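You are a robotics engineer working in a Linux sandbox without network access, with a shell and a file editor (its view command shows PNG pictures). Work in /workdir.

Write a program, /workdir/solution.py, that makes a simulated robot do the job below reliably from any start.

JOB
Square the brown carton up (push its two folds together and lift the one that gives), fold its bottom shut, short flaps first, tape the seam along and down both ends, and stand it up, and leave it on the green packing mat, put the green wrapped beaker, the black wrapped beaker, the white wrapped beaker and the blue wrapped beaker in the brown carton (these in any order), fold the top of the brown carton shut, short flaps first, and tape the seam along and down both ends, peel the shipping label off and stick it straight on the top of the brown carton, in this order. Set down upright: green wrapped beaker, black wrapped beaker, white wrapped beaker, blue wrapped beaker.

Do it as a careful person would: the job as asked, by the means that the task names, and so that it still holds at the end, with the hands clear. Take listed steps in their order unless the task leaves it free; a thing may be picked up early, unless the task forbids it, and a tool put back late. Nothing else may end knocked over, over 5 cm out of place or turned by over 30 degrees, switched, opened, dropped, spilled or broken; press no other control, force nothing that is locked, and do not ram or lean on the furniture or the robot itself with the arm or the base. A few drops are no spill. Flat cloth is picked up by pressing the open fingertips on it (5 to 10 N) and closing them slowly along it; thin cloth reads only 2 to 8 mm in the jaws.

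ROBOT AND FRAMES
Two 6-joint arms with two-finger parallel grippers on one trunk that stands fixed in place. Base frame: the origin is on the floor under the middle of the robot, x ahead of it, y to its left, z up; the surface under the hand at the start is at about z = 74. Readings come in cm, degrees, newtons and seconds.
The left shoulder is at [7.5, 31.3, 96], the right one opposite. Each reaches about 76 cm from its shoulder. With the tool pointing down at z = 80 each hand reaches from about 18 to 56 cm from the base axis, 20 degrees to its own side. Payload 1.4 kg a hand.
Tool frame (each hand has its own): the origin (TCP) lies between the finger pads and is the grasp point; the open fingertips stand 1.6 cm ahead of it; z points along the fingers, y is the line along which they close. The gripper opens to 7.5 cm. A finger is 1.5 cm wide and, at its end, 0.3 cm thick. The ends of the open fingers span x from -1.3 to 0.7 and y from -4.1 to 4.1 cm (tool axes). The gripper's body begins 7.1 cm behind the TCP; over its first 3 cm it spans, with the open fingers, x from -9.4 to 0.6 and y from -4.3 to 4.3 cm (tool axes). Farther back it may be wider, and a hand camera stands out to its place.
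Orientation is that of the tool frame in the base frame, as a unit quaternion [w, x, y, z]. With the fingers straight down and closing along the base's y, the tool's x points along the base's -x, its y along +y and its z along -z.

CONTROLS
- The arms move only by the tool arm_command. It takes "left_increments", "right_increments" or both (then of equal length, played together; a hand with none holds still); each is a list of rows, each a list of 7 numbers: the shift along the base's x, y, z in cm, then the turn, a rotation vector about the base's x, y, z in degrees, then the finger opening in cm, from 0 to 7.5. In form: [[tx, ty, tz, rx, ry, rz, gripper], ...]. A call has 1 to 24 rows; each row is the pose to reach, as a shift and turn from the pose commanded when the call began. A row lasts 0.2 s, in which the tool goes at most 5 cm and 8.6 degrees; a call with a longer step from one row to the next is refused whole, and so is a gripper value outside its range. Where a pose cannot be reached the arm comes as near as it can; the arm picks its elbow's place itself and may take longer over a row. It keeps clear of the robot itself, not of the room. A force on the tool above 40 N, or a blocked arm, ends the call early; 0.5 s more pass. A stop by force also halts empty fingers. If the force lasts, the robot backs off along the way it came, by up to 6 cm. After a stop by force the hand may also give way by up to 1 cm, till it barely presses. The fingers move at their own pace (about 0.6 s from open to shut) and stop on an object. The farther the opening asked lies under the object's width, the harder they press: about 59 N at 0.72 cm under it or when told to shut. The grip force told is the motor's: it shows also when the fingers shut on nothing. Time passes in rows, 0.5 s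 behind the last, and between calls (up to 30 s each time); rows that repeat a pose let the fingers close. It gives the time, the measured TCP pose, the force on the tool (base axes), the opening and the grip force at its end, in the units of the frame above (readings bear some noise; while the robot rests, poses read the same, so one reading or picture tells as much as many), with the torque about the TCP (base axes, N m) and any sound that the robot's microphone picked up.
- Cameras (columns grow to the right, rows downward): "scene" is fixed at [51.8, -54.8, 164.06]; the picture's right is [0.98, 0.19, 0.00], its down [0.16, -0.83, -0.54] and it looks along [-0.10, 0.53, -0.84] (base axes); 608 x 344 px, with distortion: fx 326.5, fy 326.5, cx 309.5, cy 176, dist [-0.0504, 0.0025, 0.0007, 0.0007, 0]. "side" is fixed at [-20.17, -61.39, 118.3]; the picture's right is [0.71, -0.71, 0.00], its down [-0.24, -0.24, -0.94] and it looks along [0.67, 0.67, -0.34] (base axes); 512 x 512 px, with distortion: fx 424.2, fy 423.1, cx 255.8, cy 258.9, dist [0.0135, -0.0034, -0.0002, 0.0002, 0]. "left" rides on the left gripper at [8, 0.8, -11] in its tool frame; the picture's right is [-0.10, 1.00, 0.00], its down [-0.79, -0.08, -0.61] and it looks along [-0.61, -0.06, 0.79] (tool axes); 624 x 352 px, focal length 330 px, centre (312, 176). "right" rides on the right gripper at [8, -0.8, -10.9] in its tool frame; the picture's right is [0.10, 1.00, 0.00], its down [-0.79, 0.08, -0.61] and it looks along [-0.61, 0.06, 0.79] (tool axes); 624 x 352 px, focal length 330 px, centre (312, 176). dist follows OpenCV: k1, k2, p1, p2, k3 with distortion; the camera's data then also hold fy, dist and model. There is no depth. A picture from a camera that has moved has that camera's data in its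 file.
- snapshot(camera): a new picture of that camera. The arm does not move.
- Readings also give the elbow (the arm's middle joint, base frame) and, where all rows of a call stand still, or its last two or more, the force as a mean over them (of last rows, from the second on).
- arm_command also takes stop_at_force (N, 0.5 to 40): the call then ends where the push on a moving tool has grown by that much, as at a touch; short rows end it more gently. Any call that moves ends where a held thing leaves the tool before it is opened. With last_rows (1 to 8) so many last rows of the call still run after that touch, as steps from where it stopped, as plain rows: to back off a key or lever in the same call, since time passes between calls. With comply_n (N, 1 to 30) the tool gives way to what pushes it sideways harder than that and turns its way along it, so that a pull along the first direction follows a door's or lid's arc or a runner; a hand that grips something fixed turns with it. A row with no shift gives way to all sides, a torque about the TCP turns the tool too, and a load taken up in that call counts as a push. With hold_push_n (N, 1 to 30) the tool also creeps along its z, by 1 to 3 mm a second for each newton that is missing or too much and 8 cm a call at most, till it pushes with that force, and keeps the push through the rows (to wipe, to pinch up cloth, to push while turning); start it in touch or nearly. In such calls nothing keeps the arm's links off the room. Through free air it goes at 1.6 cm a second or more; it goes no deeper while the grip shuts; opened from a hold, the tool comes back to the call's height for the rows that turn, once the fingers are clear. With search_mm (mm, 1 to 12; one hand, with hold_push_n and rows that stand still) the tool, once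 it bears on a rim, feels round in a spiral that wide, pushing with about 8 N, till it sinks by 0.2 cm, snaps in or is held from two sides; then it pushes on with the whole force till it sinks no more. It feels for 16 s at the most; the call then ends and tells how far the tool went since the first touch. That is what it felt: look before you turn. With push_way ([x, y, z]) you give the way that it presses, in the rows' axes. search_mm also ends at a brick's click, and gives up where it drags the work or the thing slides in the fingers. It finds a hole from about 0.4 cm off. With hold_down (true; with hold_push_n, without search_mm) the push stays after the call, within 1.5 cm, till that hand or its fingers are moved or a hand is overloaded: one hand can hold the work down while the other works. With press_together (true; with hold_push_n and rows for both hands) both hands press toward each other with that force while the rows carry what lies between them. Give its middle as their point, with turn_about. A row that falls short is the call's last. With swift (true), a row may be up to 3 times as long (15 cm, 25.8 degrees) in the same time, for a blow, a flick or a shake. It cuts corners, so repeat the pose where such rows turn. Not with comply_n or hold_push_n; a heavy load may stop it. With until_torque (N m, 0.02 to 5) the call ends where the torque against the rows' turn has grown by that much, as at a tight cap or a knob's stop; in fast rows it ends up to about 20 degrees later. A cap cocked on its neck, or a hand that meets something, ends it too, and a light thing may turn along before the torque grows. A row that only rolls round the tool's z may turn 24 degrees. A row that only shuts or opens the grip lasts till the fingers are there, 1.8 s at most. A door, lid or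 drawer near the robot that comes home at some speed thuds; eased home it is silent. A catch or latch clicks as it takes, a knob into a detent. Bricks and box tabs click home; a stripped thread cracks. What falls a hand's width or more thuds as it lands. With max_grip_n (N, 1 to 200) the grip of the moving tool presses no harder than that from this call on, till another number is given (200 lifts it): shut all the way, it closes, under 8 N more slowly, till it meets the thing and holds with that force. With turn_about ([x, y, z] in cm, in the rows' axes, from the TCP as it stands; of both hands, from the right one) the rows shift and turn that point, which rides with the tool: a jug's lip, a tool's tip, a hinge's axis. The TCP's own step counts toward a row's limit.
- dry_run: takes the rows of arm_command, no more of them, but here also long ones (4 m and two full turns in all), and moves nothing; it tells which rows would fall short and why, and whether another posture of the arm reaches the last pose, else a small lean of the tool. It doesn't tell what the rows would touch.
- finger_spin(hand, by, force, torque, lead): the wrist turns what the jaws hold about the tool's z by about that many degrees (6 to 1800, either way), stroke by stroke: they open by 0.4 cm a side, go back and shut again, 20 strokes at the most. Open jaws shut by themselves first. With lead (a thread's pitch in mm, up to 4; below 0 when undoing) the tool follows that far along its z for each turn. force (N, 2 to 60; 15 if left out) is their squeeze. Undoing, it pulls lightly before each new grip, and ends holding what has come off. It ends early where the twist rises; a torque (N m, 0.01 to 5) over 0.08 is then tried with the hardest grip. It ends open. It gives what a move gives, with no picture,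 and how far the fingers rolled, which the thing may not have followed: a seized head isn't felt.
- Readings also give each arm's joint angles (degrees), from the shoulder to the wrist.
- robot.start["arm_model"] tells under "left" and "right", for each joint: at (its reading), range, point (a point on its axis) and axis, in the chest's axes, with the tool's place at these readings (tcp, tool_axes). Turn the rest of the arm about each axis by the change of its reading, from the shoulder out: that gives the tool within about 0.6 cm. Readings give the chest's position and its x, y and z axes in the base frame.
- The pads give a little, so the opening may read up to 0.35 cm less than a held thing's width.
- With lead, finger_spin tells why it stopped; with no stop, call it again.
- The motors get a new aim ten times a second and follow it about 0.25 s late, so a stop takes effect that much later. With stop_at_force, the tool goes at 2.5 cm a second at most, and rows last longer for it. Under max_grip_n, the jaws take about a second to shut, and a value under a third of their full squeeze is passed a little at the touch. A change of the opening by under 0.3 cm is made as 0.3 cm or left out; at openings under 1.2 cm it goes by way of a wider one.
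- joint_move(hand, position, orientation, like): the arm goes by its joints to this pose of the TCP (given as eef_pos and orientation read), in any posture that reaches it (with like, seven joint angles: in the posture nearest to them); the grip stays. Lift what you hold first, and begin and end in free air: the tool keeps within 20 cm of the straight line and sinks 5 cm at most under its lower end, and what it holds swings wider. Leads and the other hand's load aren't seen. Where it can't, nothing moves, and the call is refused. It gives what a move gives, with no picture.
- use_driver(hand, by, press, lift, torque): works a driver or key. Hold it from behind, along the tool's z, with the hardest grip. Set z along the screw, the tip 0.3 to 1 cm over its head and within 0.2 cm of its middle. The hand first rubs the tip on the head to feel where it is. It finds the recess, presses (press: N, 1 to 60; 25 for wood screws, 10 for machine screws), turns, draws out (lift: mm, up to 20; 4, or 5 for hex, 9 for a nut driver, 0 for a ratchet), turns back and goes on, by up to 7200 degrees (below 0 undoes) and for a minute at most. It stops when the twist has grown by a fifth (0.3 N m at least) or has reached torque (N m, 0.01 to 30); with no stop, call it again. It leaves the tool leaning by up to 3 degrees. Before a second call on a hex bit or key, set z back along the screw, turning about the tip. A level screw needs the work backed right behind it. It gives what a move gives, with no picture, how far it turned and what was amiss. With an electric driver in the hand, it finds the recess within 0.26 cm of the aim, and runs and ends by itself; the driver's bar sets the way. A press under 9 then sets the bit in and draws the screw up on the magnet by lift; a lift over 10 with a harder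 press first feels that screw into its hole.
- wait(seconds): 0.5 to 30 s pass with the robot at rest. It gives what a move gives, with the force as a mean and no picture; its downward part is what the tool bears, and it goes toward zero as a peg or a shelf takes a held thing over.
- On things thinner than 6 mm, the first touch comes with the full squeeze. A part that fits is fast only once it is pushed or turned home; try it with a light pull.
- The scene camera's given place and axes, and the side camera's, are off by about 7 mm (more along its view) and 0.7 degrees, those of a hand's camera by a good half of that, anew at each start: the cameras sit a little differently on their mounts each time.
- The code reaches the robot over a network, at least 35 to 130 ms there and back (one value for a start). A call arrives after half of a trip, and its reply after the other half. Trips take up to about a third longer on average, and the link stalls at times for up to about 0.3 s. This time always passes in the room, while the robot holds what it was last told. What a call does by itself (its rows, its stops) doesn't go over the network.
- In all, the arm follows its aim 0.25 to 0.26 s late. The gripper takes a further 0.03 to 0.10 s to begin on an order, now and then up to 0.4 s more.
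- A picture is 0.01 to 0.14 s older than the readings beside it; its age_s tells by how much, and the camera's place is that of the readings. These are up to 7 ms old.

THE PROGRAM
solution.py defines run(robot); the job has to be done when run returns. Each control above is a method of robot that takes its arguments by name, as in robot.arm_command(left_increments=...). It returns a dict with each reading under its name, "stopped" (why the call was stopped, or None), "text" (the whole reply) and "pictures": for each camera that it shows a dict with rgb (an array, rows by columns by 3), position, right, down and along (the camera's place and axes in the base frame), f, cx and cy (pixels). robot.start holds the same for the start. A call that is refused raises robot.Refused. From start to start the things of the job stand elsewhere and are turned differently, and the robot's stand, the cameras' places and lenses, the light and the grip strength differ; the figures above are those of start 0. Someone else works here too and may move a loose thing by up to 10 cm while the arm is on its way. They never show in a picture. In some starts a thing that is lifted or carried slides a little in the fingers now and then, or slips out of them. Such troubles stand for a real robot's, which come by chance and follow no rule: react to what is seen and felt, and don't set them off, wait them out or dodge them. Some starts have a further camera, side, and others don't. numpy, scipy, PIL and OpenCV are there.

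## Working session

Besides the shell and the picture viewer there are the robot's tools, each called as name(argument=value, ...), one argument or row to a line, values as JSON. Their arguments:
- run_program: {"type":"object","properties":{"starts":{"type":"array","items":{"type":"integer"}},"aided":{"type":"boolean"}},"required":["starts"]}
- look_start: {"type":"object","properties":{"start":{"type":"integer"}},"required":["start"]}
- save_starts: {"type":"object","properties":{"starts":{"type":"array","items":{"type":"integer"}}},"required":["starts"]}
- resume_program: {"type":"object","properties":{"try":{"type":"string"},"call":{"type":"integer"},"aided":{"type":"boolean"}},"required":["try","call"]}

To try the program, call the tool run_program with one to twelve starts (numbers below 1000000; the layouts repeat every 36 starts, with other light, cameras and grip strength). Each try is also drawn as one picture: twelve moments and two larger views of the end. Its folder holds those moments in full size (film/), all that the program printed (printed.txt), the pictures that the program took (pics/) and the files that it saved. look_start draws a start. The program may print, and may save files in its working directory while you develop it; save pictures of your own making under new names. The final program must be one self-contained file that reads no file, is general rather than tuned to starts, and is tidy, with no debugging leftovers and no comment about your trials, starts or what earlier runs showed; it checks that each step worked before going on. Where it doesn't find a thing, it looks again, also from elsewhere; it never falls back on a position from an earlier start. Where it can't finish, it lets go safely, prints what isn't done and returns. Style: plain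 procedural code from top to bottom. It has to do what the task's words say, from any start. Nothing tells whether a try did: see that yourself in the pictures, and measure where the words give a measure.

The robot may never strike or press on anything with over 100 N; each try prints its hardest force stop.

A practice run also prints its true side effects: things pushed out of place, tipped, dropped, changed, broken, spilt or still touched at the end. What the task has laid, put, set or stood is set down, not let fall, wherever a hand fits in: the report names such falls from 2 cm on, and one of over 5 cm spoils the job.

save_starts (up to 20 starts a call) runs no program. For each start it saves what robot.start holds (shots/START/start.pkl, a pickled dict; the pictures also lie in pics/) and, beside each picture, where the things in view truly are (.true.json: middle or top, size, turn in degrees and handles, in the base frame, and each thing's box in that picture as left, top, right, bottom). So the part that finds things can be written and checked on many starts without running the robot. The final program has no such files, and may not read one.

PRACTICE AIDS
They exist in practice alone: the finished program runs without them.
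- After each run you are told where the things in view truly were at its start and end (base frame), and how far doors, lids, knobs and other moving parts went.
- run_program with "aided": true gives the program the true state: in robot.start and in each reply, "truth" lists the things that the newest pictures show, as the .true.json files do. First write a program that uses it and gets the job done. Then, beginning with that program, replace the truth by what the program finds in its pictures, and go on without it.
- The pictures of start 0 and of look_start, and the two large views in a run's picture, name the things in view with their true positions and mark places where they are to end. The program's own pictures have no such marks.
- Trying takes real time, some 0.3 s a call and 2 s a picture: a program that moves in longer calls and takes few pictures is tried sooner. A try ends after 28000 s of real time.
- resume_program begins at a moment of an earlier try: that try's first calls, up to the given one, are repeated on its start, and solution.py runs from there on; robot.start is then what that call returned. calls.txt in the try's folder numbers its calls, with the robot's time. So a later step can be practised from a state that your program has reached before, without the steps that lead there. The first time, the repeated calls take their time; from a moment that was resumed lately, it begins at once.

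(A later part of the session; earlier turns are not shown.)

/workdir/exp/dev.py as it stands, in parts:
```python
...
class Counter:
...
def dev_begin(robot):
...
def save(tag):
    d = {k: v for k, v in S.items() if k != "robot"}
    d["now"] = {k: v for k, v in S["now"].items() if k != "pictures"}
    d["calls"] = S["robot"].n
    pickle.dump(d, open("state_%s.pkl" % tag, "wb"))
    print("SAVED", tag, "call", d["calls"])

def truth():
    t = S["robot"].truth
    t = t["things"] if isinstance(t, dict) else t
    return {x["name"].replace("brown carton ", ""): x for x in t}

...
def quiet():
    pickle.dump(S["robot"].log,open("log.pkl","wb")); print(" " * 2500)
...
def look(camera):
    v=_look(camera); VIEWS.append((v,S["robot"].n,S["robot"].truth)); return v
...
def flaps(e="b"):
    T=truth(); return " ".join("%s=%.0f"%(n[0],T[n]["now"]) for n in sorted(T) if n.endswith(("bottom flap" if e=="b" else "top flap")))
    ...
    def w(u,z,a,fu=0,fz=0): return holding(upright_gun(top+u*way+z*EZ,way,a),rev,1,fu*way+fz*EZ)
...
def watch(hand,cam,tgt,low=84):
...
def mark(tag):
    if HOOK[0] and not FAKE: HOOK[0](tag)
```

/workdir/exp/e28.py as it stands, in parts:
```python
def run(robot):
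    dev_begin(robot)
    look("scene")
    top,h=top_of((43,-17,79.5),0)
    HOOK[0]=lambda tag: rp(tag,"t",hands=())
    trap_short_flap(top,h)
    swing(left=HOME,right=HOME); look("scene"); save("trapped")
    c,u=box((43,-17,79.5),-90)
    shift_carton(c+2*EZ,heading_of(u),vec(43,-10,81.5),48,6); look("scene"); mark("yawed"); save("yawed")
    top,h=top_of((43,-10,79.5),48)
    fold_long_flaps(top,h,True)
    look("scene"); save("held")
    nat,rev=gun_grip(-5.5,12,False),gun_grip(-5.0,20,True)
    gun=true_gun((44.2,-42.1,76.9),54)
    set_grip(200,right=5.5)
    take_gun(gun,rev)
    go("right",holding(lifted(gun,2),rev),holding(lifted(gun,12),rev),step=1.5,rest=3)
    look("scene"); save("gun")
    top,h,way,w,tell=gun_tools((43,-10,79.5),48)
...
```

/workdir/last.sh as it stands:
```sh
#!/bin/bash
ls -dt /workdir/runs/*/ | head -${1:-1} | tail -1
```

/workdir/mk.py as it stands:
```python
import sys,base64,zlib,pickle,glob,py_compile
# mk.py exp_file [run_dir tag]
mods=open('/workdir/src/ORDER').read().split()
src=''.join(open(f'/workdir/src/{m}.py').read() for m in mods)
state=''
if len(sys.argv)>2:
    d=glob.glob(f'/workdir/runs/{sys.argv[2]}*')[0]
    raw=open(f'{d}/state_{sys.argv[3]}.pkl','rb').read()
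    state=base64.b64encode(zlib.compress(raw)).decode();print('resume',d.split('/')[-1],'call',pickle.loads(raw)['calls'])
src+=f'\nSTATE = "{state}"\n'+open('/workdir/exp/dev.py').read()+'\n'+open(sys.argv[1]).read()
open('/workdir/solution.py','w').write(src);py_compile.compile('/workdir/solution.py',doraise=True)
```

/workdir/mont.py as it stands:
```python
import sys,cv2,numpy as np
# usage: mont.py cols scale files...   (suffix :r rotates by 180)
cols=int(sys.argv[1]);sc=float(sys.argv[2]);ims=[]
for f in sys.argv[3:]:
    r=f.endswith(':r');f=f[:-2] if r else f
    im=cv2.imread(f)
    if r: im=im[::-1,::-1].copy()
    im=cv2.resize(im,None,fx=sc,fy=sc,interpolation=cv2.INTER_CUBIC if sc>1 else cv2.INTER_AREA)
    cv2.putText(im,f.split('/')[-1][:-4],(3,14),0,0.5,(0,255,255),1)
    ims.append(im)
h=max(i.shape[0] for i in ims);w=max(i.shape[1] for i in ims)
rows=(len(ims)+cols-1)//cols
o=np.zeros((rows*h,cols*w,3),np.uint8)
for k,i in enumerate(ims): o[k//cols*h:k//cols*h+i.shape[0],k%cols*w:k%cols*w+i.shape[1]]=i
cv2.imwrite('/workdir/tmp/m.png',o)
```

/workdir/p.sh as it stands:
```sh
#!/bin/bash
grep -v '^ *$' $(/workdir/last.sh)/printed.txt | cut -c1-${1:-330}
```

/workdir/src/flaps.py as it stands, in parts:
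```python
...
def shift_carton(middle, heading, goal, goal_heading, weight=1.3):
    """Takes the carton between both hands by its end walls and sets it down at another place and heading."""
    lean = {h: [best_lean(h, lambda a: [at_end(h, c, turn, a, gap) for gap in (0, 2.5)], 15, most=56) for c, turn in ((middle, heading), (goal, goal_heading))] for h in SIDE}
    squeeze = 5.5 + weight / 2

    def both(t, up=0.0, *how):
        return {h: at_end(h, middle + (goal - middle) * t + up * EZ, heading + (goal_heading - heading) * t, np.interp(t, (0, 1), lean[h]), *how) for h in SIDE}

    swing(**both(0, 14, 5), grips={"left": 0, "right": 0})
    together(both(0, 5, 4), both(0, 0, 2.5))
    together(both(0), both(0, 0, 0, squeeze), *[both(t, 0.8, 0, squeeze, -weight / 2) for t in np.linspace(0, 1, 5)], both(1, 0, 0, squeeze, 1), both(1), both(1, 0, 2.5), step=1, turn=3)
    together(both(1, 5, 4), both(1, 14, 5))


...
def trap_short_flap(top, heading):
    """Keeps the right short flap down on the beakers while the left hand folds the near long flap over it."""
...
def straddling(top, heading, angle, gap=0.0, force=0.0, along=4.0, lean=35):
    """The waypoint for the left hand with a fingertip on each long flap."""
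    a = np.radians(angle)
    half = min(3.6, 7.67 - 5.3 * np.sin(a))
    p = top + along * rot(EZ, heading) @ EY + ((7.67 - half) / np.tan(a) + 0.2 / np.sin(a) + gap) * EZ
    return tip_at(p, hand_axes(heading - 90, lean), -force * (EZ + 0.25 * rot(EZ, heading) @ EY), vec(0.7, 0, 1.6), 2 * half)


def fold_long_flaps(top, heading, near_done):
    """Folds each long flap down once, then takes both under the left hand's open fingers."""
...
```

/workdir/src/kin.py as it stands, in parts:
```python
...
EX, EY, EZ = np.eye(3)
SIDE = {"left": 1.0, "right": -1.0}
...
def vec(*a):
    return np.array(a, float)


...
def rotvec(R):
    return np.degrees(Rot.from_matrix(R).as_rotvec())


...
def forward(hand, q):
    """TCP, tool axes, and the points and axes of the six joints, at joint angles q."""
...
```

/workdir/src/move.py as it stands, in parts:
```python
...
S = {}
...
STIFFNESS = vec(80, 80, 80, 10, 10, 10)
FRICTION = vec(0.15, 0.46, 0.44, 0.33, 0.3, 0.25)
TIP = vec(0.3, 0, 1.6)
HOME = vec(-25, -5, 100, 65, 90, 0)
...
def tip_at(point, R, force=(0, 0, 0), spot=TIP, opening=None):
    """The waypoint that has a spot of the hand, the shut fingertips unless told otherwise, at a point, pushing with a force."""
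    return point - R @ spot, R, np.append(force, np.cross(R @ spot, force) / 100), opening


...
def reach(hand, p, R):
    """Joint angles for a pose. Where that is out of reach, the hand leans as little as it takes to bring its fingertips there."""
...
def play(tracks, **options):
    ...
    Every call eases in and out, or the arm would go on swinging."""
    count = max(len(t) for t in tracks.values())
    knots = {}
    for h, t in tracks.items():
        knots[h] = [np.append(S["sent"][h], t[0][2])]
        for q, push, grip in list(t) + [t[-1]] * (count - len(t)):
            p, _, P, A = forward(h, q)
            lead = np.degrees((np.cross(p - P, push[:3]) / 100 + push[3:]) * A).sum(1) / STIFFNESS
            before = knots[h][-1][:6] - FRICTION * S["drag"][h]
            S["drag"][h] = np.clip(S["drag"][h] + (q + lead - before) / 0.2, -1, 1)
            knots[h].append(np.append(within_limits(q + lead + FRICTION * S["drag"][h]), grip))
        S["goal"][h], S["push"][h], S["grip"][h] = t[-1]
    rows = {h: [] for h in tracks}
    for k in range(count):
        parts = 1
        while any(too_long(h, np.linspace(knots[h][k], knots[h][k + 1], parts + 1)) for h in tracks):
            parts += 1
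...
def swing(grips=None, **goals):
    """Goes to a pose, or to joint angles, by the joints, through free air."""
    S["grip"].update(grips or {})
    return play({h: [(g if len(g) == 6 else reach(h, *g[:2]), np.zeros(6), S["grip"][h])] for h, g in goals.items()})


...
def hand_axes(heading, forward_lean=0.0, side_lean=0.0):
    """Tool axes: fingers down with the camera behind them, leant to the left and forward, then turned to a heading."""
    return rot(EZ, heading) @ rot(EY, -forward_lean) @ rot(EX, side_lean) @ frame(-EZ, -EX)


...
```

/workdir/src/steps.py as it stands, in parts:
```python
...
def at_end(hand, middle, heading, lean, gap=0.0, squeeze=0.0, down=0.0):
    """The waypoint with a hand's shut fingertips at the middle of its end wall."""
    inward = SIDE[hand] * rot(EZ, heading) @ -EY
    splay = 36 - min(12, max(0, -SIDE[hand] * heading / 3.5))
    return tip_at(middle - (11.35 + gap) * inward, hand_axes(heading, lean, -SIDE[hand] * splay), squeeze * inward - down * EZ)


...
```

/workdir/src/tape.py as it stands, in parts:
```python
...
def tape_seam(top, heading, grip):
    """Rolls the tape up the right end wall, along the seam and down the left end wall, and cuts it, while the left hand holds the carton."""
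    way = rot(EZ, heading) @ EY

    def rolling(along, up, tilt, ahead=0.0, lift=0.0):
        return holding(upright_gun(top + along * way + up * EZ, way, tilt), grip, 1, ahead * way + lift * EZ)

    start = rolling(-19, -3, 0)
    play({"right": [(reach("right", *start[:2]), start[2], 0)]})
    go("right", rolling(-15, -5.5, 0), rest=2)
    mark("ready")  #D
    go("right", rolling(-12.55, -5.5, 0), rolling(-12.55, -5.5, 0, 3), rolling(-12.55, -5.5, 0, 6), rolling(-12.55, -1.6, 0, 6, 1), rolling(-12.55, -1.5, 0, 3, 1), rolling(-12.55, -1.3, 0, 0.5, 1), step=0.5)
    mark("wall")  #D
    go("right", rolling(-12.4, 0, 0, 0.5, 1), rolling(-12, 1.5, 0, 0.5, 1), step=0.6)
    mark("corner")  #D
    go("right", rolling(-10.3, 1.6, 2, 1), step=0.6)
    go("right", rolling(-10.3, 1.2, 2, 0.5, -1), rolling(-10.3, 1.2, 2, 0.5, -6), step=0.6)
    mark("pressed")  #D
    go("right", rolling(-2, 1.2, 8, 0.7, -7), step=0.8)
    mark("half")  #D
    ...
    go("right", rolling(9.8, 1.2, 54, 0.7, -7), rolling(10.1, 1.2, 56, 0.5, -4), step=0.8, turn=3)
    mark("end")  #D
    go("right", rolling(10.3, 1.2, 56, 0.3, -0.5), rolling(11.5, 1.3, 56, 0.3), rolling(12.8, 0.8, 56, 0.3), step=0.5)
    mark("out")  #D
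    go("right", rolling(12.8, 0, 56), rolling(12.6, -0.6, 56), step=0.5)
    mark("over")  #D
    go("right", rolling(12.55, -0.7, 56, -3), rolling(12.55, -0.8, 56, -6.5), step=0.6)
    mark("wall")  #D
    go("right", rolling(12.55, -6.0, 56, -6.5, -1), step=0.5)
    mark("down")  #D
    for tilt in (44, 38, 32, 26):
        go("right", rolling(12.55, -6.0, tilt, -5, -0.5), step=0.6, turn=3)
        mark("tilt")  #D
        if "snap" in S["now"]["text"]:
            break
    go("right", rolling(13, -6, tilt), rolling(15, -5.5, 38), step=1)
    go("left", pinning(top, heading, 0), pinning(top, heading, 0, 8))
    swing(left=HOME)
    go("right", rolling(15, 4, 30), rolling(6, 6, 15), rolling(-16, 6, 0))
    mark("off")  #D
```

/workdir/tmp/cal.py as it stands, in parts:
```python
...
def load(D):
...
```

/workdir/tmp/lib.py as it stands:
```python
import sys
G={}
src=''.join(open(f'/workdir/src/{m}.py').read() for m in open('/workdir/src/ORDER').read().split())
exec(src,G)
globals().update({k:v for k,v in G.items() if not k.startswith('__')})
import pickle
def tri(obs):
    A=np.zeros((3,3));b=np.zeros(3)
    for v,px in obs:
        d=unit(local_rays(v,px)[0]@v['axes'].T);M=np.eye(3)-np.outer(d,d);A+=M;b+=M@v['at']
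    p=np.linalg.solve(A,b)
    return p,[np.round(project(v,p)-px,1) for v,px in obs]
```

View /workdir/tmp/m.png

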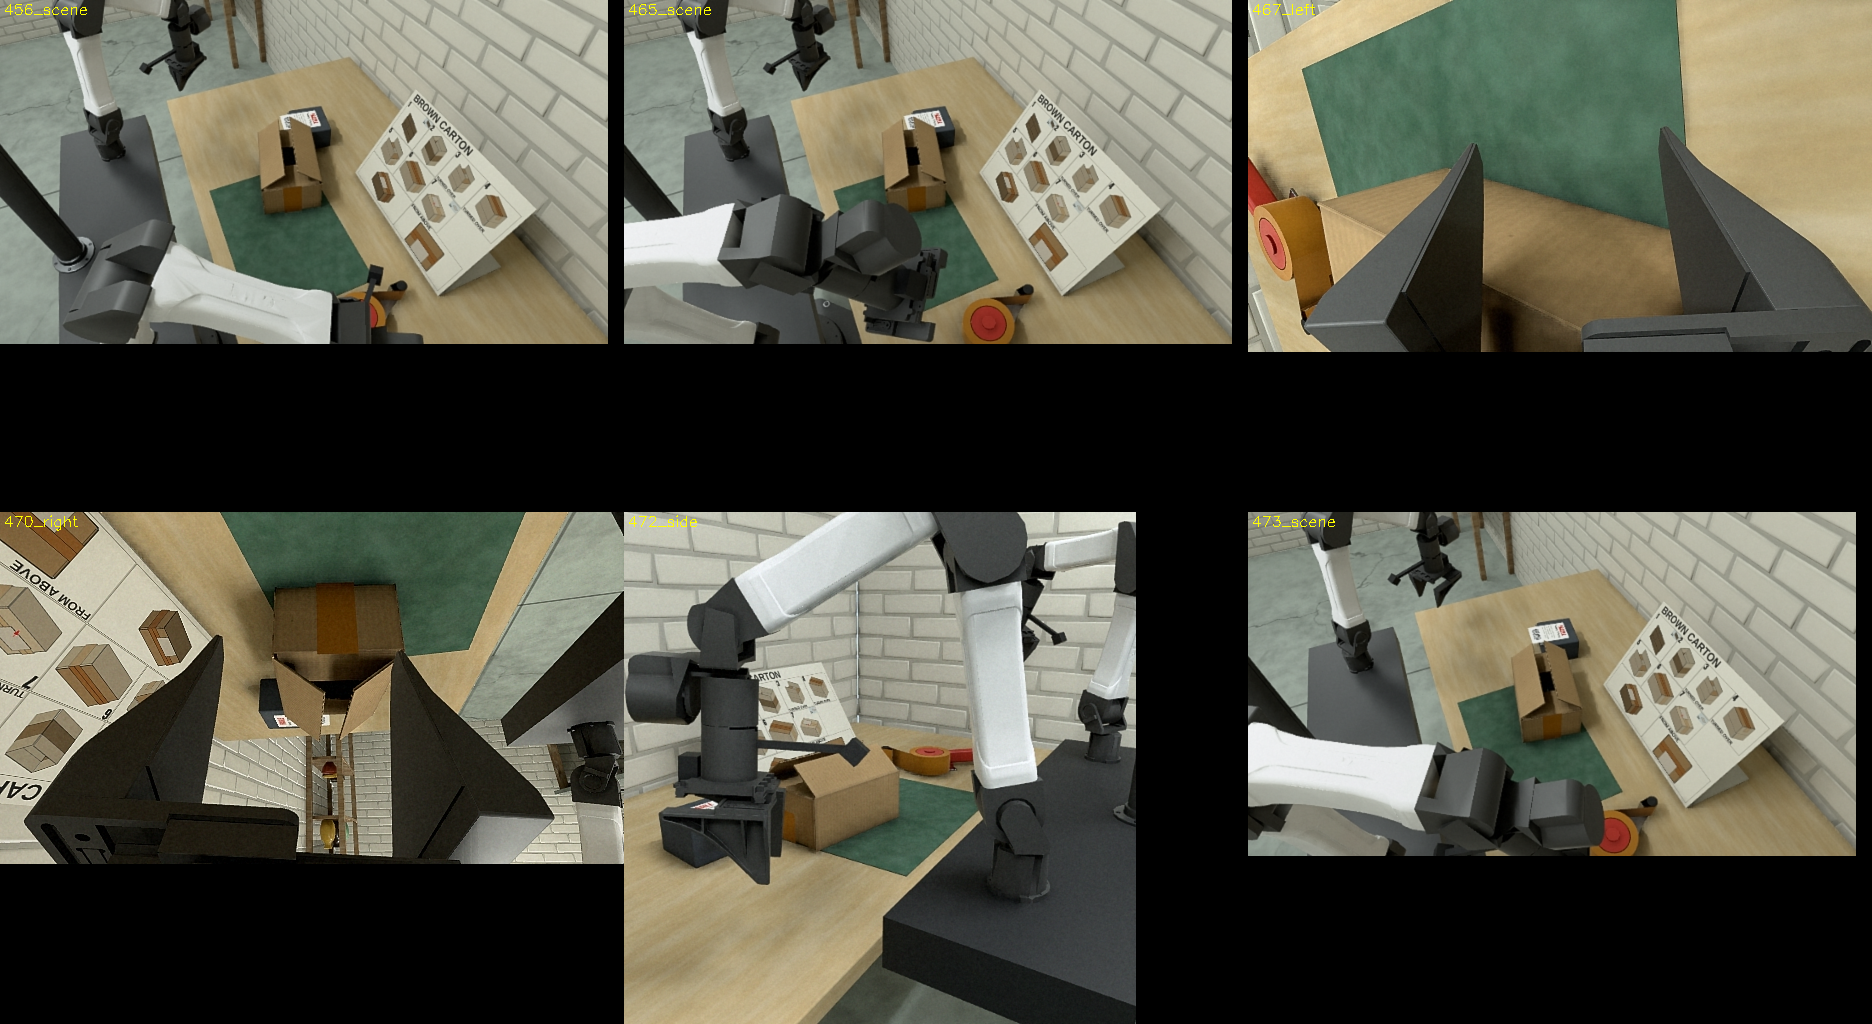

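```bash
cd /workdir; grep -h "blocked" runs/*/printed.txt | sed 's/#[0-9]*//; s/row [0-9]*//' | sort | uniq -c | sort -rn | head; grep -l blocked runs/*/printed.txt; cat > tmp/t1.py <<'E'
exec(open('/workdir/tmp/lib.py').read())
import glob
def lead(h,w):
    q=reach(h,*w[:2]); p,R,P,A=forward(h,q); push=np.append(w[2],np.zeros(6))[:6]
    l=np.degrees((np.cross(p - P, push[:3]) / 100 + push[3:]) * A).sum(1) / STIFFNESS
    p2,R2=forward(h,q+l)[:2]
    return q.round(),l.round(1),(p2-p).round(1),np.linalg.norm(p2-p).round(1),np.linalg.norm(rotvec(R2@R.T)).round(1)
S.update(pickle.load(open('/workdir/runs/073_start1/state_trapped.pkl','rb')))
for h in SIDE:
  for t in (0,.25,.5,1):
    print(h,t,*lead(h,at_end(h,vec(43,-16.7+6.7*t,82.2),48*t,16 if h=='left' else 16+24*t,0,8.5,-3)))
print('straddle18',*lead('left',straddling(vec(43,-9,92),48,90,0,18)))
print('straddle15',*lead('left',straddling(vec(43,-9,92),48,90,0,15)))
print('open',*lead('right',tip_at(vec(45,-28,75),hand_axes(0,15,3),24*EY)))
print('open',*lead('left',tip_at(vec(45,10,75),hand_axes(0,15,-22),-24*EY-6*EZ)))
for r in ('072','073'):
  L=pickle.load(open(glob.glob('/workdir/runs/%s*/log.pkl'%r)[0],'rb'))
  print(r,max((np.abs(x[h][0]-x[h][2]).max(),h,(x[h][0]-x[h][2]).round(1).tolist()) for x in L for h in x))
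E
python3 tmp/t1.py; sed -n '348,352p' runs/073_start1/calls.txt; grep -n "#36[0-4]" runs/072_start1/printed.txt
```

```text
      4     stopped in  (left hand): the arm was blocked (hand on something outside); the commanded pose is now the measured one
      1 stopped: stopped in  (right hand): the arm was blocked; the commanded pose is now the measured one
      1 L6 R8 up1.5 th2.0 [10 2.0 z0.0 r0.3][10 2.0 z0.6 r1.1][14 2.0 z0.6 r1.3][18 2.0 z0.5 r1.0][22 2.1 z0.5 r1.1]    stopped in  (left hand): the arm was blocked (hand on something outside); the commanded pose is now the measured one
      1     stops so far: 1 / stopped in  (right hand): the arm was blocked; the commanded pose is now the measured one
      1     stopped in  (left hand): the arm was blocked; the commanded pose is now the measured one
runs/009_start1/printed.txt
runs/028_start1/printed.txt
runs/065_start1/printed.txt
runs/068_start1/printed.txt
runs/072_start1/printed.txt
runs/073_start1/printed.txt
left 0 [33. 38. 97.  9. 66. 36.] [ 2.2 -1.5 -1.8 -7.3 -6.1  2.3] [-0.  -4.3  4.7] 6.4 12.2
left 0.25 [ 35.  29. 112.  -2.  74.  49.] [ 1.6 -1.6 -2.3 -9.5 -4.6  2.3] [ 1.4 -4.3  5.6] 7.2 14.0
left 0.5 [ 39.  23. 123.  -8.  84.  61.] [  0.9  -1.6  -2.7 -11.3  -2.9   2.2] [ 2.7 -4.4  6.6] 8.4 15.9
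left 1 [ 50.  16. 133.  -8. 106.  89.] [ -0.4  -1.7  -3.  -12.7   1.2   2.2] [ 4.2 -4.1  7.4] 9.4 18.3
right 0 [-12.  36.  96.  46.  52. -16.] [ 2.3 -0.6  0.   2.9 -9.   2.2] [-0.7  3.8  2.3] 4.5 9.8
right 0.25 [ -7.  40.  89.  49.  53. -24.] [ 2.4 -0.5  0.3  4.3 -8.9  2.3] [-1.7  4.   2.1] 4.9 10.5
right 0.5 [ -3.  43.  83.  50.  52. -33.] [ 2.5 -0.5  0.5  5.7 -8.6  2.3] [-2.6  4.   2. ] 5.2 11.3
right 1 [  3.  53.  66.  57.  46. -51.] [ 2.4 -0.4  0.8  8.1 -7.4  2.3] [-4.1  3.4  1.8] 5.6 12.7
straddle18 [48. 24. 88. 29. 91.  7.] [-0.2  6.1  3.9  6.2  0.6 -0.3] [-3.1  3.9 -7.9] 9.3 16.2
straddle15 [48. 24. 88. 29. 91.  7.] [-0.1  5.   3.2  5.2  0.5 -0.2] [-2.5  3.2 -6.7] 7.8 13.5
open [  2.  40. 100.  30.  88.   1.] [  6.7  -0.1  -0.3  -1.3 -25.1   6.2] [-1.2 11.9  2.2] 12.2 26.2
open [ 18.  40. 105.  10.  71.  20.] [  6.7   0.7  -1.1  -8.1 -18.3   5.2] [-2.7 -9.6  3.7] 10.7 22.4
072 (np.float64(17.143668019476074), 'right', [3.5, 3.9, -6.5, 17.1, -8.3, -5.9])
073 (np.float64(30.91825832078591), 'right', [0.3, -2.6, 14.5, -10.1, 9.8, -30.9])
348 878.2 s arm_command
349 880.6 s arm_command
350 885.7 s arm_command
351 890.0 s arm_command
352 890.1 s snapshot
```

```bash
cd /workdir; cat > tmp/t1.py <<'E'
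exec(open('/workdir/tmp/lib.py').read())
import glob
for d in sorted(glob.glob('/workdir/runs/0[3-7]*')):
  try: L=pickle.load(open(d+'/log.pkl','rb'))
  except Exception: continue
  t=open(d+'/printed.txt').read()
  if not L or 'SHORT' in t: continue
  E=np.array([x[h][0]-x[h][2] for x in L for h in x]); 
  P=np.array([forward(h,x[h][0])[0]-forward(h,x[h][2])[0] for x in L for h in x])
  print(d[-10:],np.abs(E).max(0).round(1),np.abs(P).max(0).round(1),np.linalg.norm(P,axis=1).max().round(1),'blocked' in t)
E
python3 tmp/t1.py | tail -32; grep -B2 -A1 blocked runs/065_start1/printed.txt runs/068_start1/printed.txt | cut -c1-220
```

```text
043_start1 [1.5 6.3 3.5 7.5 8.2 2.4] [3.7 4.1 8.6] 9.9 False
044_start1 [2.2 5.3 3.8 9.9 5.1 1.2] [5.8 3.3 6.5] 8.8 False
045_start1 [1.1 5.5 3.2 4.6 3.2 1.4] [2.7 2.3 6.5] 7.1 False
046_start1 [2.  1.8 2.2 8.7 3.6 0.8] [3.5 1.4 2.4] 4.4 False
048_start1 [2.  1.8 2.2 8.7 3.2 0.8] [3.5 1.4 2.4] 4.4 False
049_start1 [ 1.7  5.1  3.9 11.6  4.   1. ] [5.1 3.3 5.9] 7.0 False
050_start1 [ 2.3  4.8  4.3 10.4  5.   1.1] [4.8 3.3 5.8] 7.0 False
051_start1 [2.1 4.1 1.8 8.4 4.2 2.1] [3.8 1.7 4.9] 5.4 False
052_start1 [ 2.4  5.1  3.9 10.2  4.8  1. ] [4.2 3.3 5.7] 6.9 False
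053_start1 [ 2.5  5.5  4.3 10.7  5.4  1.2] [4.8 3.9 6.1] 7.4 False
054_start1 [ 2.5  5.4  4.1 11.1  5.2  1.3] [5.2 3.7 6.3] 8.0 False
055_start1 [0.5 5.5 4.  5.8 3.6 0.8] [3.2 3.7 6.3] 8.0 False
056_start1 [1.3 6.9 4.9 6.8 7.6 6.1] [3.9 4.6 7.4] 9.6 False
057_start1 [2.3 7.4 4.6 7.4 8.7 7.6] [3.9 5.8 7.6] 9.6 False
058_start1 [0.7 7.3 4.4 7.3 3.6 2.7] [4.  4.6 7.5] 9.6 False
060_start1 [1.2 1.9 2.4 6.3 3.6 2.2] [0.9 3.2 3.6] 4.1 False
061_start1 [0.9 7.4 4.2 7.4 5.5 4.3] [3.9 4.6 7.5] 9.6 False
063_start1 [ 5.3  5.5  3.3 12.3  8.4  2.9] [6.7 3.6 6.4] 7.6 False
064_start1 [ 3.2  3.9  3.5 13.1  5.6  1.8] [4.8 5.4 6.7] 9.9 False
065_start1 [2.1 5.7 5.7 6.3 8.3 5.3] [2.1 3.1 8.9] 9.5 True
066_start1 [1.5 5.7 5.6 4.9 8.4 5. ] [1.8 3.1 8.9] 9.6 False
067_start1 [2.1 5.7 5.6 5.6 8.4 6.7] [2.  3.4 8.9] 9.6 False
068_start1 [ 3.8  5.2  7.7  8.  12.5  8.8] [3.  6.5 8.7] 9.4 True
069_start1 [2.  5.7 4.  8.6 8.1 6.9] [3.5 3.9 8.7] 10.0 False
070_start1 [2.  1.7 2.2 7.2 5.2 2. ] [2.2 2.8 3.6] 5.0 False
071_start1 [2.  2.  1.9 3.9 5.6 1.7] [1.3 3.1 2.3] 4.0 False
072_start1 [ 4.5  6.5 15.2 17.1 11.7  9.7] [4.4 5.8 7.9] 9.8 True
runs/065_start1/printed.txt:   #140 stopped in row 5 (left hand): the arm was blocked (hand on something outside); the commanded pose is now the measured one
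runs/065_start1/printed.txt:   #141 stopped in row 8 (left hand): the arm was blocked (hand on something outside); the commanded pose is now the measured one
runs/065_start1/printed.txt-     {'name': 'red tape gun', 'centre': [44.4, -42.3, 76.9], 'yaw': 54.0, 'tilt': 0, 'foot_top_z': [74.0, 79.8], 'handles': [[40.3, -50.9, 76.9]]}
--
runs/068_start1/printed.txt:   #140 stopped in row 4 (left hand): the arm was blocked (hand on something outside); the commanded pose is now the measured one
runs/068_start1/printed.txt-SAVED gun call 154
```

```bash
cd /workdir; python3 - <<'E'
p='src/move.py'; s=open(p).read()
s=s.replace('''            before = knots[h][-1][:6]''','''            lead *= min(1, MOST_LEAD / (np.linalg.norm(forward(h, q + lead)[0] - p) + 1e-6))
            before = knots[h][-1][:6]''')
s=s.replace("TIP = vec(0.3, 0, 1.6)","MOST_LEAD = 9.0\nTIP = vec(0.3, 0, 1.6)")
open(p,'w').write(s)
p='src/flaps.py'; s=open(p).read()
s=s.replace("squeeze = 5.5 + weight / 2","squeeze = 5.7 + weight / 4")
open(p,'w').write(s)
p='exp/e28.py'; s=open(p).read()
s=s.replace('''    trap_short_flap(top,h)
    swing(left=HOME,right=HOME); look("scene"); save("trapped")
''','')
s=s.replace('48,6); look("scene"); mark("yawed")','48,4.5); look("scene"); mark("yawed")')
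s=s.replace('''    fold_long_flaps(top,h,True)''','''    if h<40: return quiet()
    fold_long_flaps(top,h,True)''')
open(p,'w').write(s)
E
python3 mk.py exp/e28.py 073 trapped && python3 fake.py
```

```text
resume 073_start1 call 347
left (0, 36, 20) [21, 19, 11]
right (0, 4, 4) [31, 43, 50]
     {'name': 'red tape gun', 'centre': [44.2, -42.1, 76.9], 'yaw': 54.0, 'tilt': 0, 'foot_top_z': [74.0, 79.8], 'handles': [[40.2, -50.7, 76.9]]}
     {'name': 'red tape gun', 'centre': [44.2, -42.1, 76.9], 'yaw': 54.0, 'tilt': 0, 'foot_top_z': [74.0, 79.8], 'handles': [[40.2, -50.7, 76.9]]}
poor view -14.713262843146243
fake ok
```

resume_program(
  try="073_start1",
  call=347,
  aided=true,
)

```text
start 1: the program ran to its end; ended at 1069 s after 79 calls; force stops 0; side effects: none; picture: runs/074_start1/film.png
truly, at the start (base frame, cm): brown carton middle [45.6, -1.2, 74.4], turned -87.0 degrees; green packing mat top [42.5, -5.0, 74.2], turned -90.0 degrees; green wrapped beaker middle [39.5, 22.9, 77.6], turned 113.0 degrees; brown carton inside top [41.1, -1.4, 82.0], turned -87.0 degrees; black wrapped beaker middle [30.7, 34.4, 77.6], turned -84.0 degrees; white wrapped beaker middle [49.7, 40.9, 77.6], turned -169.0 degrees; blue wrapped beaker middle [38.9, 33.4, 77.6], turned 131.0 degrees; shipping label middle [60.2, 26.6, 81.5], turned -99.0 degrees; brown carton left bottom flap middle [37.0, 2.0, 75.0], turned to 0.0 degrees (shut 90.0, open 0.0); brown carton front bottom flap middle [36.7, -1.6, 74.4], turned to 0.0 degrees (shut 90.0, open 0.0); brown carton left wall middle [45.4, 2.3, 75.0], turned to 2.0 degrees (shut 90.0, open 0.0); brown carton back bottom flap middle [37.4, -16.5, 75.3], turned to 0.0 degrees (shut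 90.0, open 0.0); brown carton back wall middle [46.3, -16.1, 75.3], turned to 178.0 degrees (shut 90.0, open 0.0); brown carton left top flap middle [53.9, 2.7, 75.0], turned to 0.0 degrees (shut 90.0, open 0.0); brown carton front top flap middle [54.5, -0.8, 74.4], turned to 0.0 degrees (shut 90.0, open 0.0); brown carton right wall middle [46.5, -19.7, 74.6], turned to 2.0 degrees (shut 90.0, open 0.0)
truly, at the end (base frame, cm): brown carton middle [48.8, -5.2, 79.4], turned -47.0 degrees; shipping label middle [60.2, 26.6, 81.5], turned -99.0 degrees; red tape gun middle [49.9, -42.1, 76.9], turned 5.0 degrees; brown carton back top flap middle [40.7, -13.5, 84.5], turned to 90.3 degrees (shut 90.0, open 0.0); brown carton back wall middle [37.9, -16.1, 79.4], turned to 92.5 degrees (shut 90.0, open 0.0); brown carton right top flap middle [48.2, -16.2, 84.1], turned to 90.0 degrees (shut 90.0, open 0.0); brown carton right wall middle [50.9, -18.9, 79.4], turned to 87.5 degrees (shut 90.0, open 0.0); label feeder middle [62.8, 26.2, 77.7], turned -99.0 degrees; brown carton front top flap middle [46.0, -7.8, 84.5], turned to 90.3 degrees (shut 90.0, open 0.0); brown carton left top flap middle [38.5, -5.1, 84.1], turned to 90.0 degrees (shut 90.0, open 0.0)
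truly, parts that move: brown carton left bottom flap turns from 90 (shut) to 0 (open) degrees: 0 at the start, 0 to 89.7 on the way, 89.7 at the end; brown carton front bottom flap turns from 90 (shut) to 0 (open) degrees: 0 at the start, 0 to 0 on the way, 0 at the end; brown carton left wall turns from 90 (shut) to 0 (open) degrees: 2 at the start, 2 to 87.5 on the way, 87.5 at the end; brown carton back bottom flap turns from 90 (shut) to 0 (open) degrees: 0 at the start, 0 to 90 on the way, 90 at the end; brown carton back wall turns from 90 (shut) to 0 (open) degrees: 178 at the start, 92.5 to 178 on the way, 92.5 at the end; brown carton left top flap turns from 90 (shut) to 0 (open) degrees: 0 at the start, 0 to 90.1 on the way, 90 at the end; brown carton front top flap turns from 90 (shut) to 0 (open) degrees: 0 at the start, -2.6 to 90.3 on the way, 90.3 at the end; brown carton right wall turns from 90 (shut) to 0 (open) degrees: 2 at the start, 2 to 87.5 on the way, 87.5 at the end
```

```bash
cd /workdir; ./p.sh 160; L=$(./last.sh); python3 mont.py 3 0.8 $(ls $L/pics/*.png | tail -6)
```

```text
  yawed c [43.4 -10.6 79.4] h43 tilt0 th88 b=52 f=-1 l=88 r=89 | 
SAVED yawed call 354
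left (0, 44, 28) [21, 24, 21]
right (0, 4, 4) [28, 41, 48]
  a12 f6.8 s12.8 c [43.4 -10.6 79.4] h43 tilt0 th88 b=52 f=14 l=88 r=89 | 
  a21 f6.9 s19.2 c [43.4 -10.6 79.4] h43 tilt0 th88 b=52 f=21 l=88 r=89 | 
  a28 f7.4 s25.7 c [43.4 -10.6 79.4] h43 tilt0 th88 b=52 f=28 l=88 r=89 | 
  a34 f7.4 s35.1 c [43.4 -10.6 79.4] h43 tilt0 th88 b=52 f=37 l=88 r=89 | 
  a44 f7.2 s46.2 c [43.4 -10.6 79.4] h43 tilt0 th88 b=52 f=48 l=89 r=89 | 
  a55 f6.8 s57.1 c [43.4 -10.6 79.4] h43 tilt0 th88 b=52 f=58 l=89 r=89 | 
  a66 f6.4 s63.7 c [43.4 -10.6 79.4] h43 tilt0 th88 b=52 f=65 l=89 r=89 | 
  a72 f6.4 s70.0 c [43.4 -10.6 79.4] h43 tilt0 th88 b=52 f=72 l=89 r=89 | 
  a78 f6.5 s79.4 c [43.4 -10.6 79.4] h43 tilt0 th88 b=52 f=81 l=90 r=89 | 
  end c [43.4 -10.6 79.4] h43 tilt0 th88 b=52 f=90 l=90 r=90 | 
  free c [43.4 -10.6 79.4] h43 tilt0 th88 b=52 f=52 l=89 r=89 | 
  above c [43.4 -10.6 79.4] h43 tilt0 th88 b=52 f=52 l=89 r=89 | 
  held c [43.4 -10.6 79.4] h43 tilt0 th88 b=90 f=90 l=90 r=90 | 
SAVED held call 372
SAVED gun call 378
ready u-14.5 s-0.3 z-5.9 a-1 F -1.4 0.6 -5.3    c [43.4 -10.6 79.4] h43 tilt0 th88 b=90 | 
   #382 heard: rip, snap, rip, rip
wall u-12.9 s0.2 z-1.1 a1 F 0.0 0.3 -4.8    c [43.4 -10.6 79.4] h43 tilt0 th88 b=90 | 
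corner u-11.3 s0.1 z1.6 a-1 F 1.1 -0.1 -5.8    c [43.4 -10.6 79.4] h43 tilt0 th88 b=90 | 
   #385 heard: rip
pressed u-8.8 s-0.7 z0.8 a-1 F 0.4 -0.3 2.5    c [43.4 -10.6 79.4] h43 tilt0 th88 b=90 | 
   #386 heard: rip, rip
half u-1.9 s-0.3 z1.0 a8 F -1.3 0.5 3.5    c [43.4 -10.6 79.4] h43 tilt0 th88 b=90 | 
pinned u-1.9 s-0.3 z0.9 a8 F -1.2 1.3 3.1    c [43.4 -10.6 79.4] h43 tilt0 th88 b=90 | 
   #389 heard: rip, rip, rip
   #390 heard: rip, rip
end u10.0 s-0.1 z1.1 a56 F -1.1 -1.9 -0.4    c [43.4 -10.6 79.4] h43 tilt0 th88 b=90 | 
out u13.1 s0.1 z0.8 a55 F -0.8 -0.9 -4.2    c [43.4 -10.6 79.4] h43 tilt0 th88 b=90 | 
over u12.8 s0.1 z-0.4 a55 F 1.3 -0.3 -1.8    c [43.4 -10.6 79.4] h43 tilt0 th88 b=90 | 
   #393 heard: rip
wall u12.3 s0.0 z-0.3 a56 F 6.1 0.0 -3.3    c [43.4 -10.6 79.4] h43 tilt0 th88 b=90 | 
   #394 heard: rip, snap, rip
down u12.5 s-0.2 z-6.2 a56 F 6.2 -0.0 -3.6    c [43.4 -10.6 79.4] h43 tilt0 th88 b=90 | 
tilt u12.3 s-0.3 z-6.3 a44 F 6.5 0.6 -3.3    c [43.4 -10.6 79.4] h43 tilt0 th88 b=90 | 
   #396 heard: snap
tilt u12.4 s-0.1 z-5.9 a39 F 6.3 -0.6 -3.9    c [43.4 -10.6 79.4] h43 tilt0 th88 b=90 | 
off u-16.0 s-0.2 z5.9 a-0 F 2.2 -0.4 -4.9    c [43.4 -10.6 79.4] h43 tilt0 th88 b=90 | 
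     {'name': 'red tape gun', 'centre': [43.7, -41.8, 76.9], 'yaw': 53.0, 'tilt': 0, 'foot_top_z': [74.0, 79.8], 'handles': [[39.5, -50.3, 76.9]]}
     {'name': 'red tape gun', 'centre': [49.9, -42.1, 76.9], 'yaw': 5.0, 'tilt': 0, 'foot_top_z': [74.0, 79.8], 'handles': [[40.7, -44.6, 76.9]]}
SAVED taped call 418
poor view -11.945412005626604
```

View /workdir/tmp/m.png

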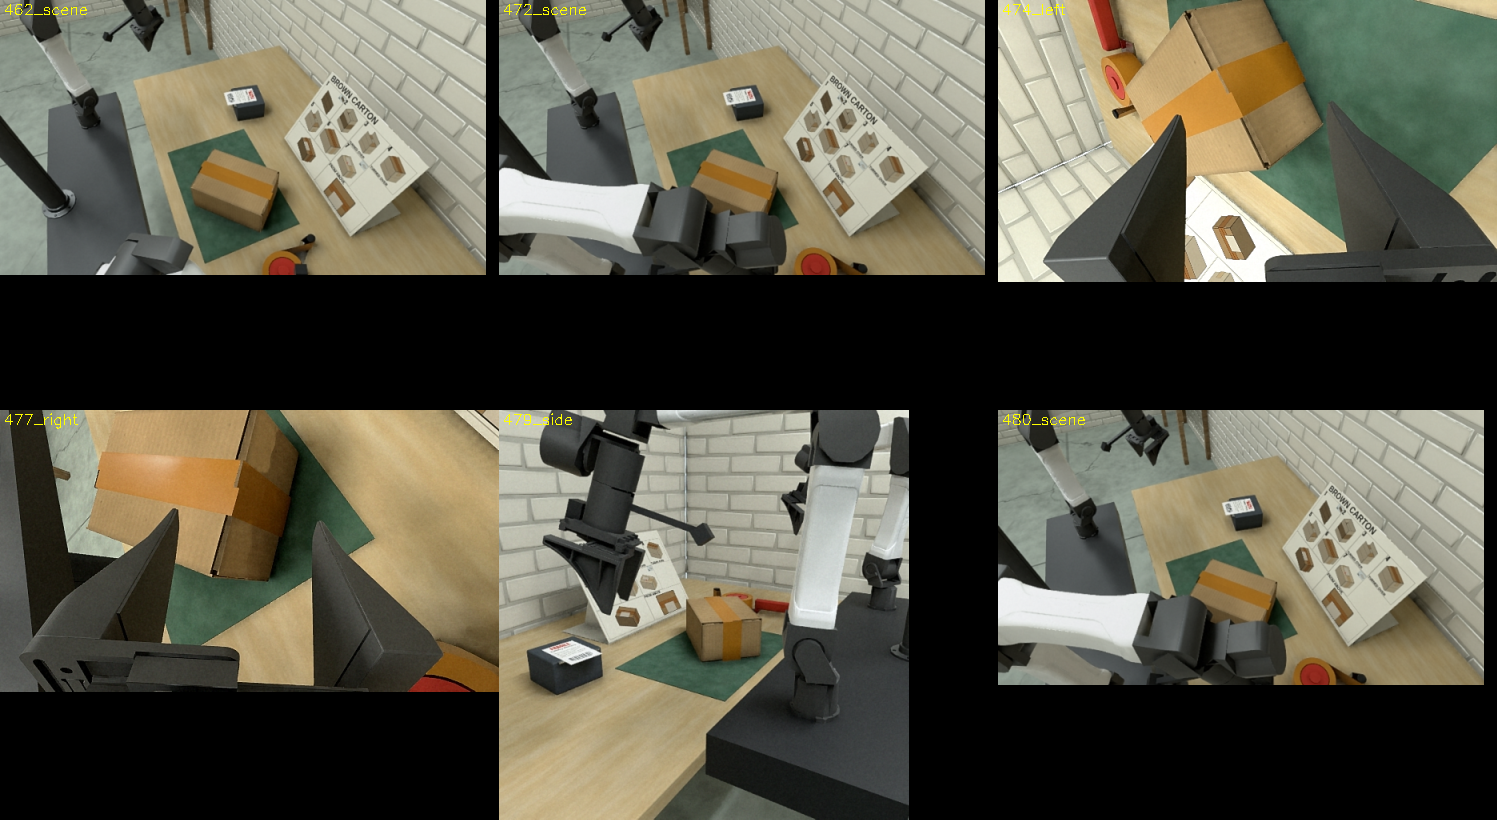

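```bash
cd /workdir
sed -i 's/rolling(-15, -5.5, 0), rest=2/rolling(-15, -4, 0), rest=2/; s/rolling(-12.55, -5.5, 0/rolling(-12.55, -4, 0/g; s/rolling(12.55, -6.0, /rolling(12.55, -4.2, /g; s/rolling(13, -6, tilt), rolling(15, -5.5, 38)/rolling(13, -4.2, tilt), rolling(15, -3.7, 38)/' src/tape.py
cat > exp/e29.py <<'E'
def run(robot):
    dev_begin(robot)
    L=vec(60.2,26.6,81.5)
    for cam in (vec(42,29,97),vec(50,12,88)):
        watch("left",cam,L-3*EX,80); look("left")
    print(truth().get("shipping label"),truth().get("label feeder"))
    watch("left",vec(45,5,112),vec(76,-5,88),90); look("left")
    quiet()
E
python3 mk.py exp/e29.py 074 taped && python3 fake.py; python3 - <<'E'
import pickle
L=pickle.load(open('/workdir/tmp/layouts.pkl','rb'))
for i,l in enumerate(L):
    m=l['green packing mat']['top']; x=l.get('shipping label')
    print(i,m[:2],x and (x['centre'][:2],x['yaw']),end=' | ')
E
```

```text
resume 074_start1 call 418
{'name': 'shipping label', 'centre': [60.2, 26.6, 81.5], 'size': [7.6, 11.4, 0.0], 'yaw': -99.0, 'tilt': 0, 'foot_top_z': [81.4, 81.6]} {'name': 'label feeder', 'centre': [62.8, 26.2, 77.7], 'size': [12.0, 11.8, 7.5], 'yaw': -99.0, 'tilt': 0, 'foot_top_z': [74.0, 81.5]}
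fake ok
0 [42.5, -15.0] ([53.5, 19.0], -90.0) | 1 [42.5, -5.0] ([60.2, 26.6], -99.0) | 2 [42.5, -20.0] ([60.7, 10.4], -77.0) | 3 [47.5, -15.0] ([67.4, 17.4], -74.0) | 4 [52.5, -20.0] ([68.7, 16.4], -54.0) | 5 [52.5, -15.0] ([71.1, 18.4], -63.0) | 6 [47.5, -10.0] ([55.4, 23.6], -58.0) | 7 [47.5, -5.0] ([66.1, 28.9], -89.0) | 8 [47.5, -15.0] ([57.6, 24.0], -96.0) | 9 [42.5, -10.0] ([58.3, 26.2], -85.0) | 10 [52.5, -20.0] ([71.6, 14.2], -102.0) | 11 [52.5, -25.0] ([62.3, 12.1], -119.0) | 12 [42.5, -20.0] ([57.4, 16.4], -87.0) | 13 [47.5, -15.0] ([64.8, 15.7], -80.0) | 14 [42.5, -10.0] ([58.7, 23.5], -105.0) | 15 [37.5, -15.0] ([46.4, 17.0], -100.0) | 16 [52.5, -20.0] ([66.6, 17.7], -78.0) | 17 [42.5, -5.0] ([58.9, 25.5], -95.0) | 18 [37.5, -10.0] ([51.7, 28.1], -111.0) | 19 [42.5, -20.0] ([56.9, 14.8], -113.0) | 20 [42.5, -25.0] ([52.7, 12.2], -93.0) | 21 [47.5, -25.0] ([53.6, 7.9], -82.0) | 22 [47.5, -15.0] ([56.6, 20.0], -87.0) | 23 [47.5, -15.0] ([59.5, 17.9], -90.0) | 24 [47.5, -10.0] ([62.7, 27.0], -58.0) | 25 [42.5, -10.0] ([50.3, 26.3], -52.0) | 26 [37.5, -15.0] ([50.8, 20.2], -74.0) | 27 [37.5, -10.0] ([48.5, 24.0], -90.0) | 28 [52.5, -15.0] ([64.3, 23.0], -102.0) | 29 [37.5, -10.0] ([53.9, 25.4], -80.0) | 30 [37.5, -15.0] ([52.0, 20.2], -59.0) | 31 [47.5, -15.0] ([64.4, 19.9], -109.0) | 32 [52.5, -15.0] ([70.1, 18.0], -100.0) | 33 [47.5, -20.0] ([64.6, 13.3], -116.0) | 34 [47.5, -10.0] ([59.7, 25.6], -84.0) | 35 [42.5, -25.0] ([47.4, 11.2], -53.0) | 
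```

resume_program(
  try="074_start1",
  call=418,
  aided=true,
)

```text
start 1: the program ran to its end; ended at 1062 s after 6 calls; force stops 0; side effects: none; picture: runs/075_start1/film.png
truly, at the start (base frame, cm): brown carton middle [45.6, -1.2, 74.4], turned -87.0 degrees; green packing mat top [42.5, -5.0, 74.2], turned -90.0 degrees; green wrapped beaker middle [39.5, 22.9, 77.6], turned 113.0 degrees; brown carton inside top [41.1, -1.4, 82.0], turned -87.0 degrees; black wrapped beaker middle [30.7, 34.4, 77.6], turned -84.0 degrees; white wrapped beaker middle [49.7, 40.9, 77.6], turned -169.0 degrees; blue wrapped beaker middle [38.9, 33.4, 77.6], turned 131.0 degrees; shipping label middle [60.2, 26.6, 81.5], turned -99.0 degrees; brown carton left bottom flap middle [37.0, 2.0, 75.0], turned to 0.0 degrees (shut 90.0, open 0.0); brown carton front bottom flap middle [36.7, -1.6, 74.4], turned to 0.0 degrees (shut 90.0, open 0.0); brown carton left wall middle [45.4, 2.3, 75.0], turned to 2.0 degrees (shut 90.0, open 0.0); brown carton back bottom flap middle [37.4, -16.5, 75.3], turned to 0.0 degrees (shut 90.0, open 0.0); brown carton back wall middle [46.3, -16.1, 75.3], turned to 178.0 degrees (shut 90.0, open 0.0); brown carton left top flap middle [53.9, 2.7, 75.0], turned to 0.0 degrees (shut 90.0, open 0.0); brown carton front top flap middle [54.5, -0.8, 74.4], turned to 0.0 degrees (shut 90.0, open 0.0); brown carton right wall middle [46.5, -19.7, 74.6], turned to 2.0 degrees (shut 90.0, open 0.0)
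truly, at the end (base frame, cm): brown carton middle [48.8, -5.2, 79.4], turned -47.0 degrees; green packing mat top [42.5, -5.0, 74.2], turned -90.0 degrees; shipping label middle [60.2, 26.6, 81.5], turned -99.0 degrees; brown carton front top flap middle [46.0, -7.8, 84.5], turned to 90.3 degrees (shut 90.0, open 0.0); brown carton left top flap middle [38.5, -5.1, 84.1], turned to 90.0 degrees (shut 90.0, open 0.0); brown carton right top flap middle [48.2, -16.2, 84.1], turned to 90.0 degrees (shut 90.0, open 0.0); brown carton back top flap middle [40.7, -13.5, 84.5], turned to 90.3 degrees (shut 90.0, open 0.0); brown carton left wall middle [35.8, -2.4, 79.4], turned to 87.5 degrees (shut 90.0, open 0.0); red tape gun middle [49.9, -42.1, 76.9], turned 5.0 degrees; brown carton right wall middle [50.9, -18.9, 79.4], turned to 87.5 degrees (shut 90.0, open 0.0); label feeder middle [62.8, 26.2, 77.7], turned -99.0 degrees; leaflet middle [78.7, -15.2, 87.3], turned -91.0 degrees; brown carton back wall middle [37.9, -16.1, 79.4], turned to 92.5 degrees (shut 90.0, open 0.0); brown carton back bottom flap middle [40.7, -13.5, 74.4], turned to 90.0 degrees (shut 90.0, open 0.0)
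truly, parts that move: brown carton left bottom flap turns from 90 (shut) to 0 (open) degrees: 0 at the start, 0 to 89.7 on the way, 89.7 at the end; brown carton front bottom flap turns from 90 (shut) to 0 (open) degrees: 0 at the start, 0 to 0 on the way, 0 at the end; brown carton left wall turns from 90 (shut) to 0 (open) degrees: 2 at the start, 2 to 87.5 on the way, 87.5 at the end; brown carton back bottom flap turns from 90 (shut) to 0 (open) degrees: 0 at the start, 0 to 90 on the way, 90 at the end; brown carton back wall turns from 90 (shut) to 0 (open) degrees: 178 at the start, 92.5 to 178 on the way, 92.5 at the end; brown carton left top flap turns from 90 (shut) to 0 (open) degrees: 0 at the start, 0 to 90.1 on the way, 90 at the end; brown carton front top flap turns from 90 (shut) to 0 (open) degrees: 0 at the start, -1.4 to 90.3 on the way, 90.3 at the end; brown carton right wall turns from 90 (shut) to 0 (open) degrees: 2 at the start, 2 to 87.5 on the way, 87.5 at the end
```

```bash
cd /workdir; L=$(./last.sh); python3 mont.py 2 1.4 $(ls $L/pics/*.png | tail -3)
```

```text
(no output)
```

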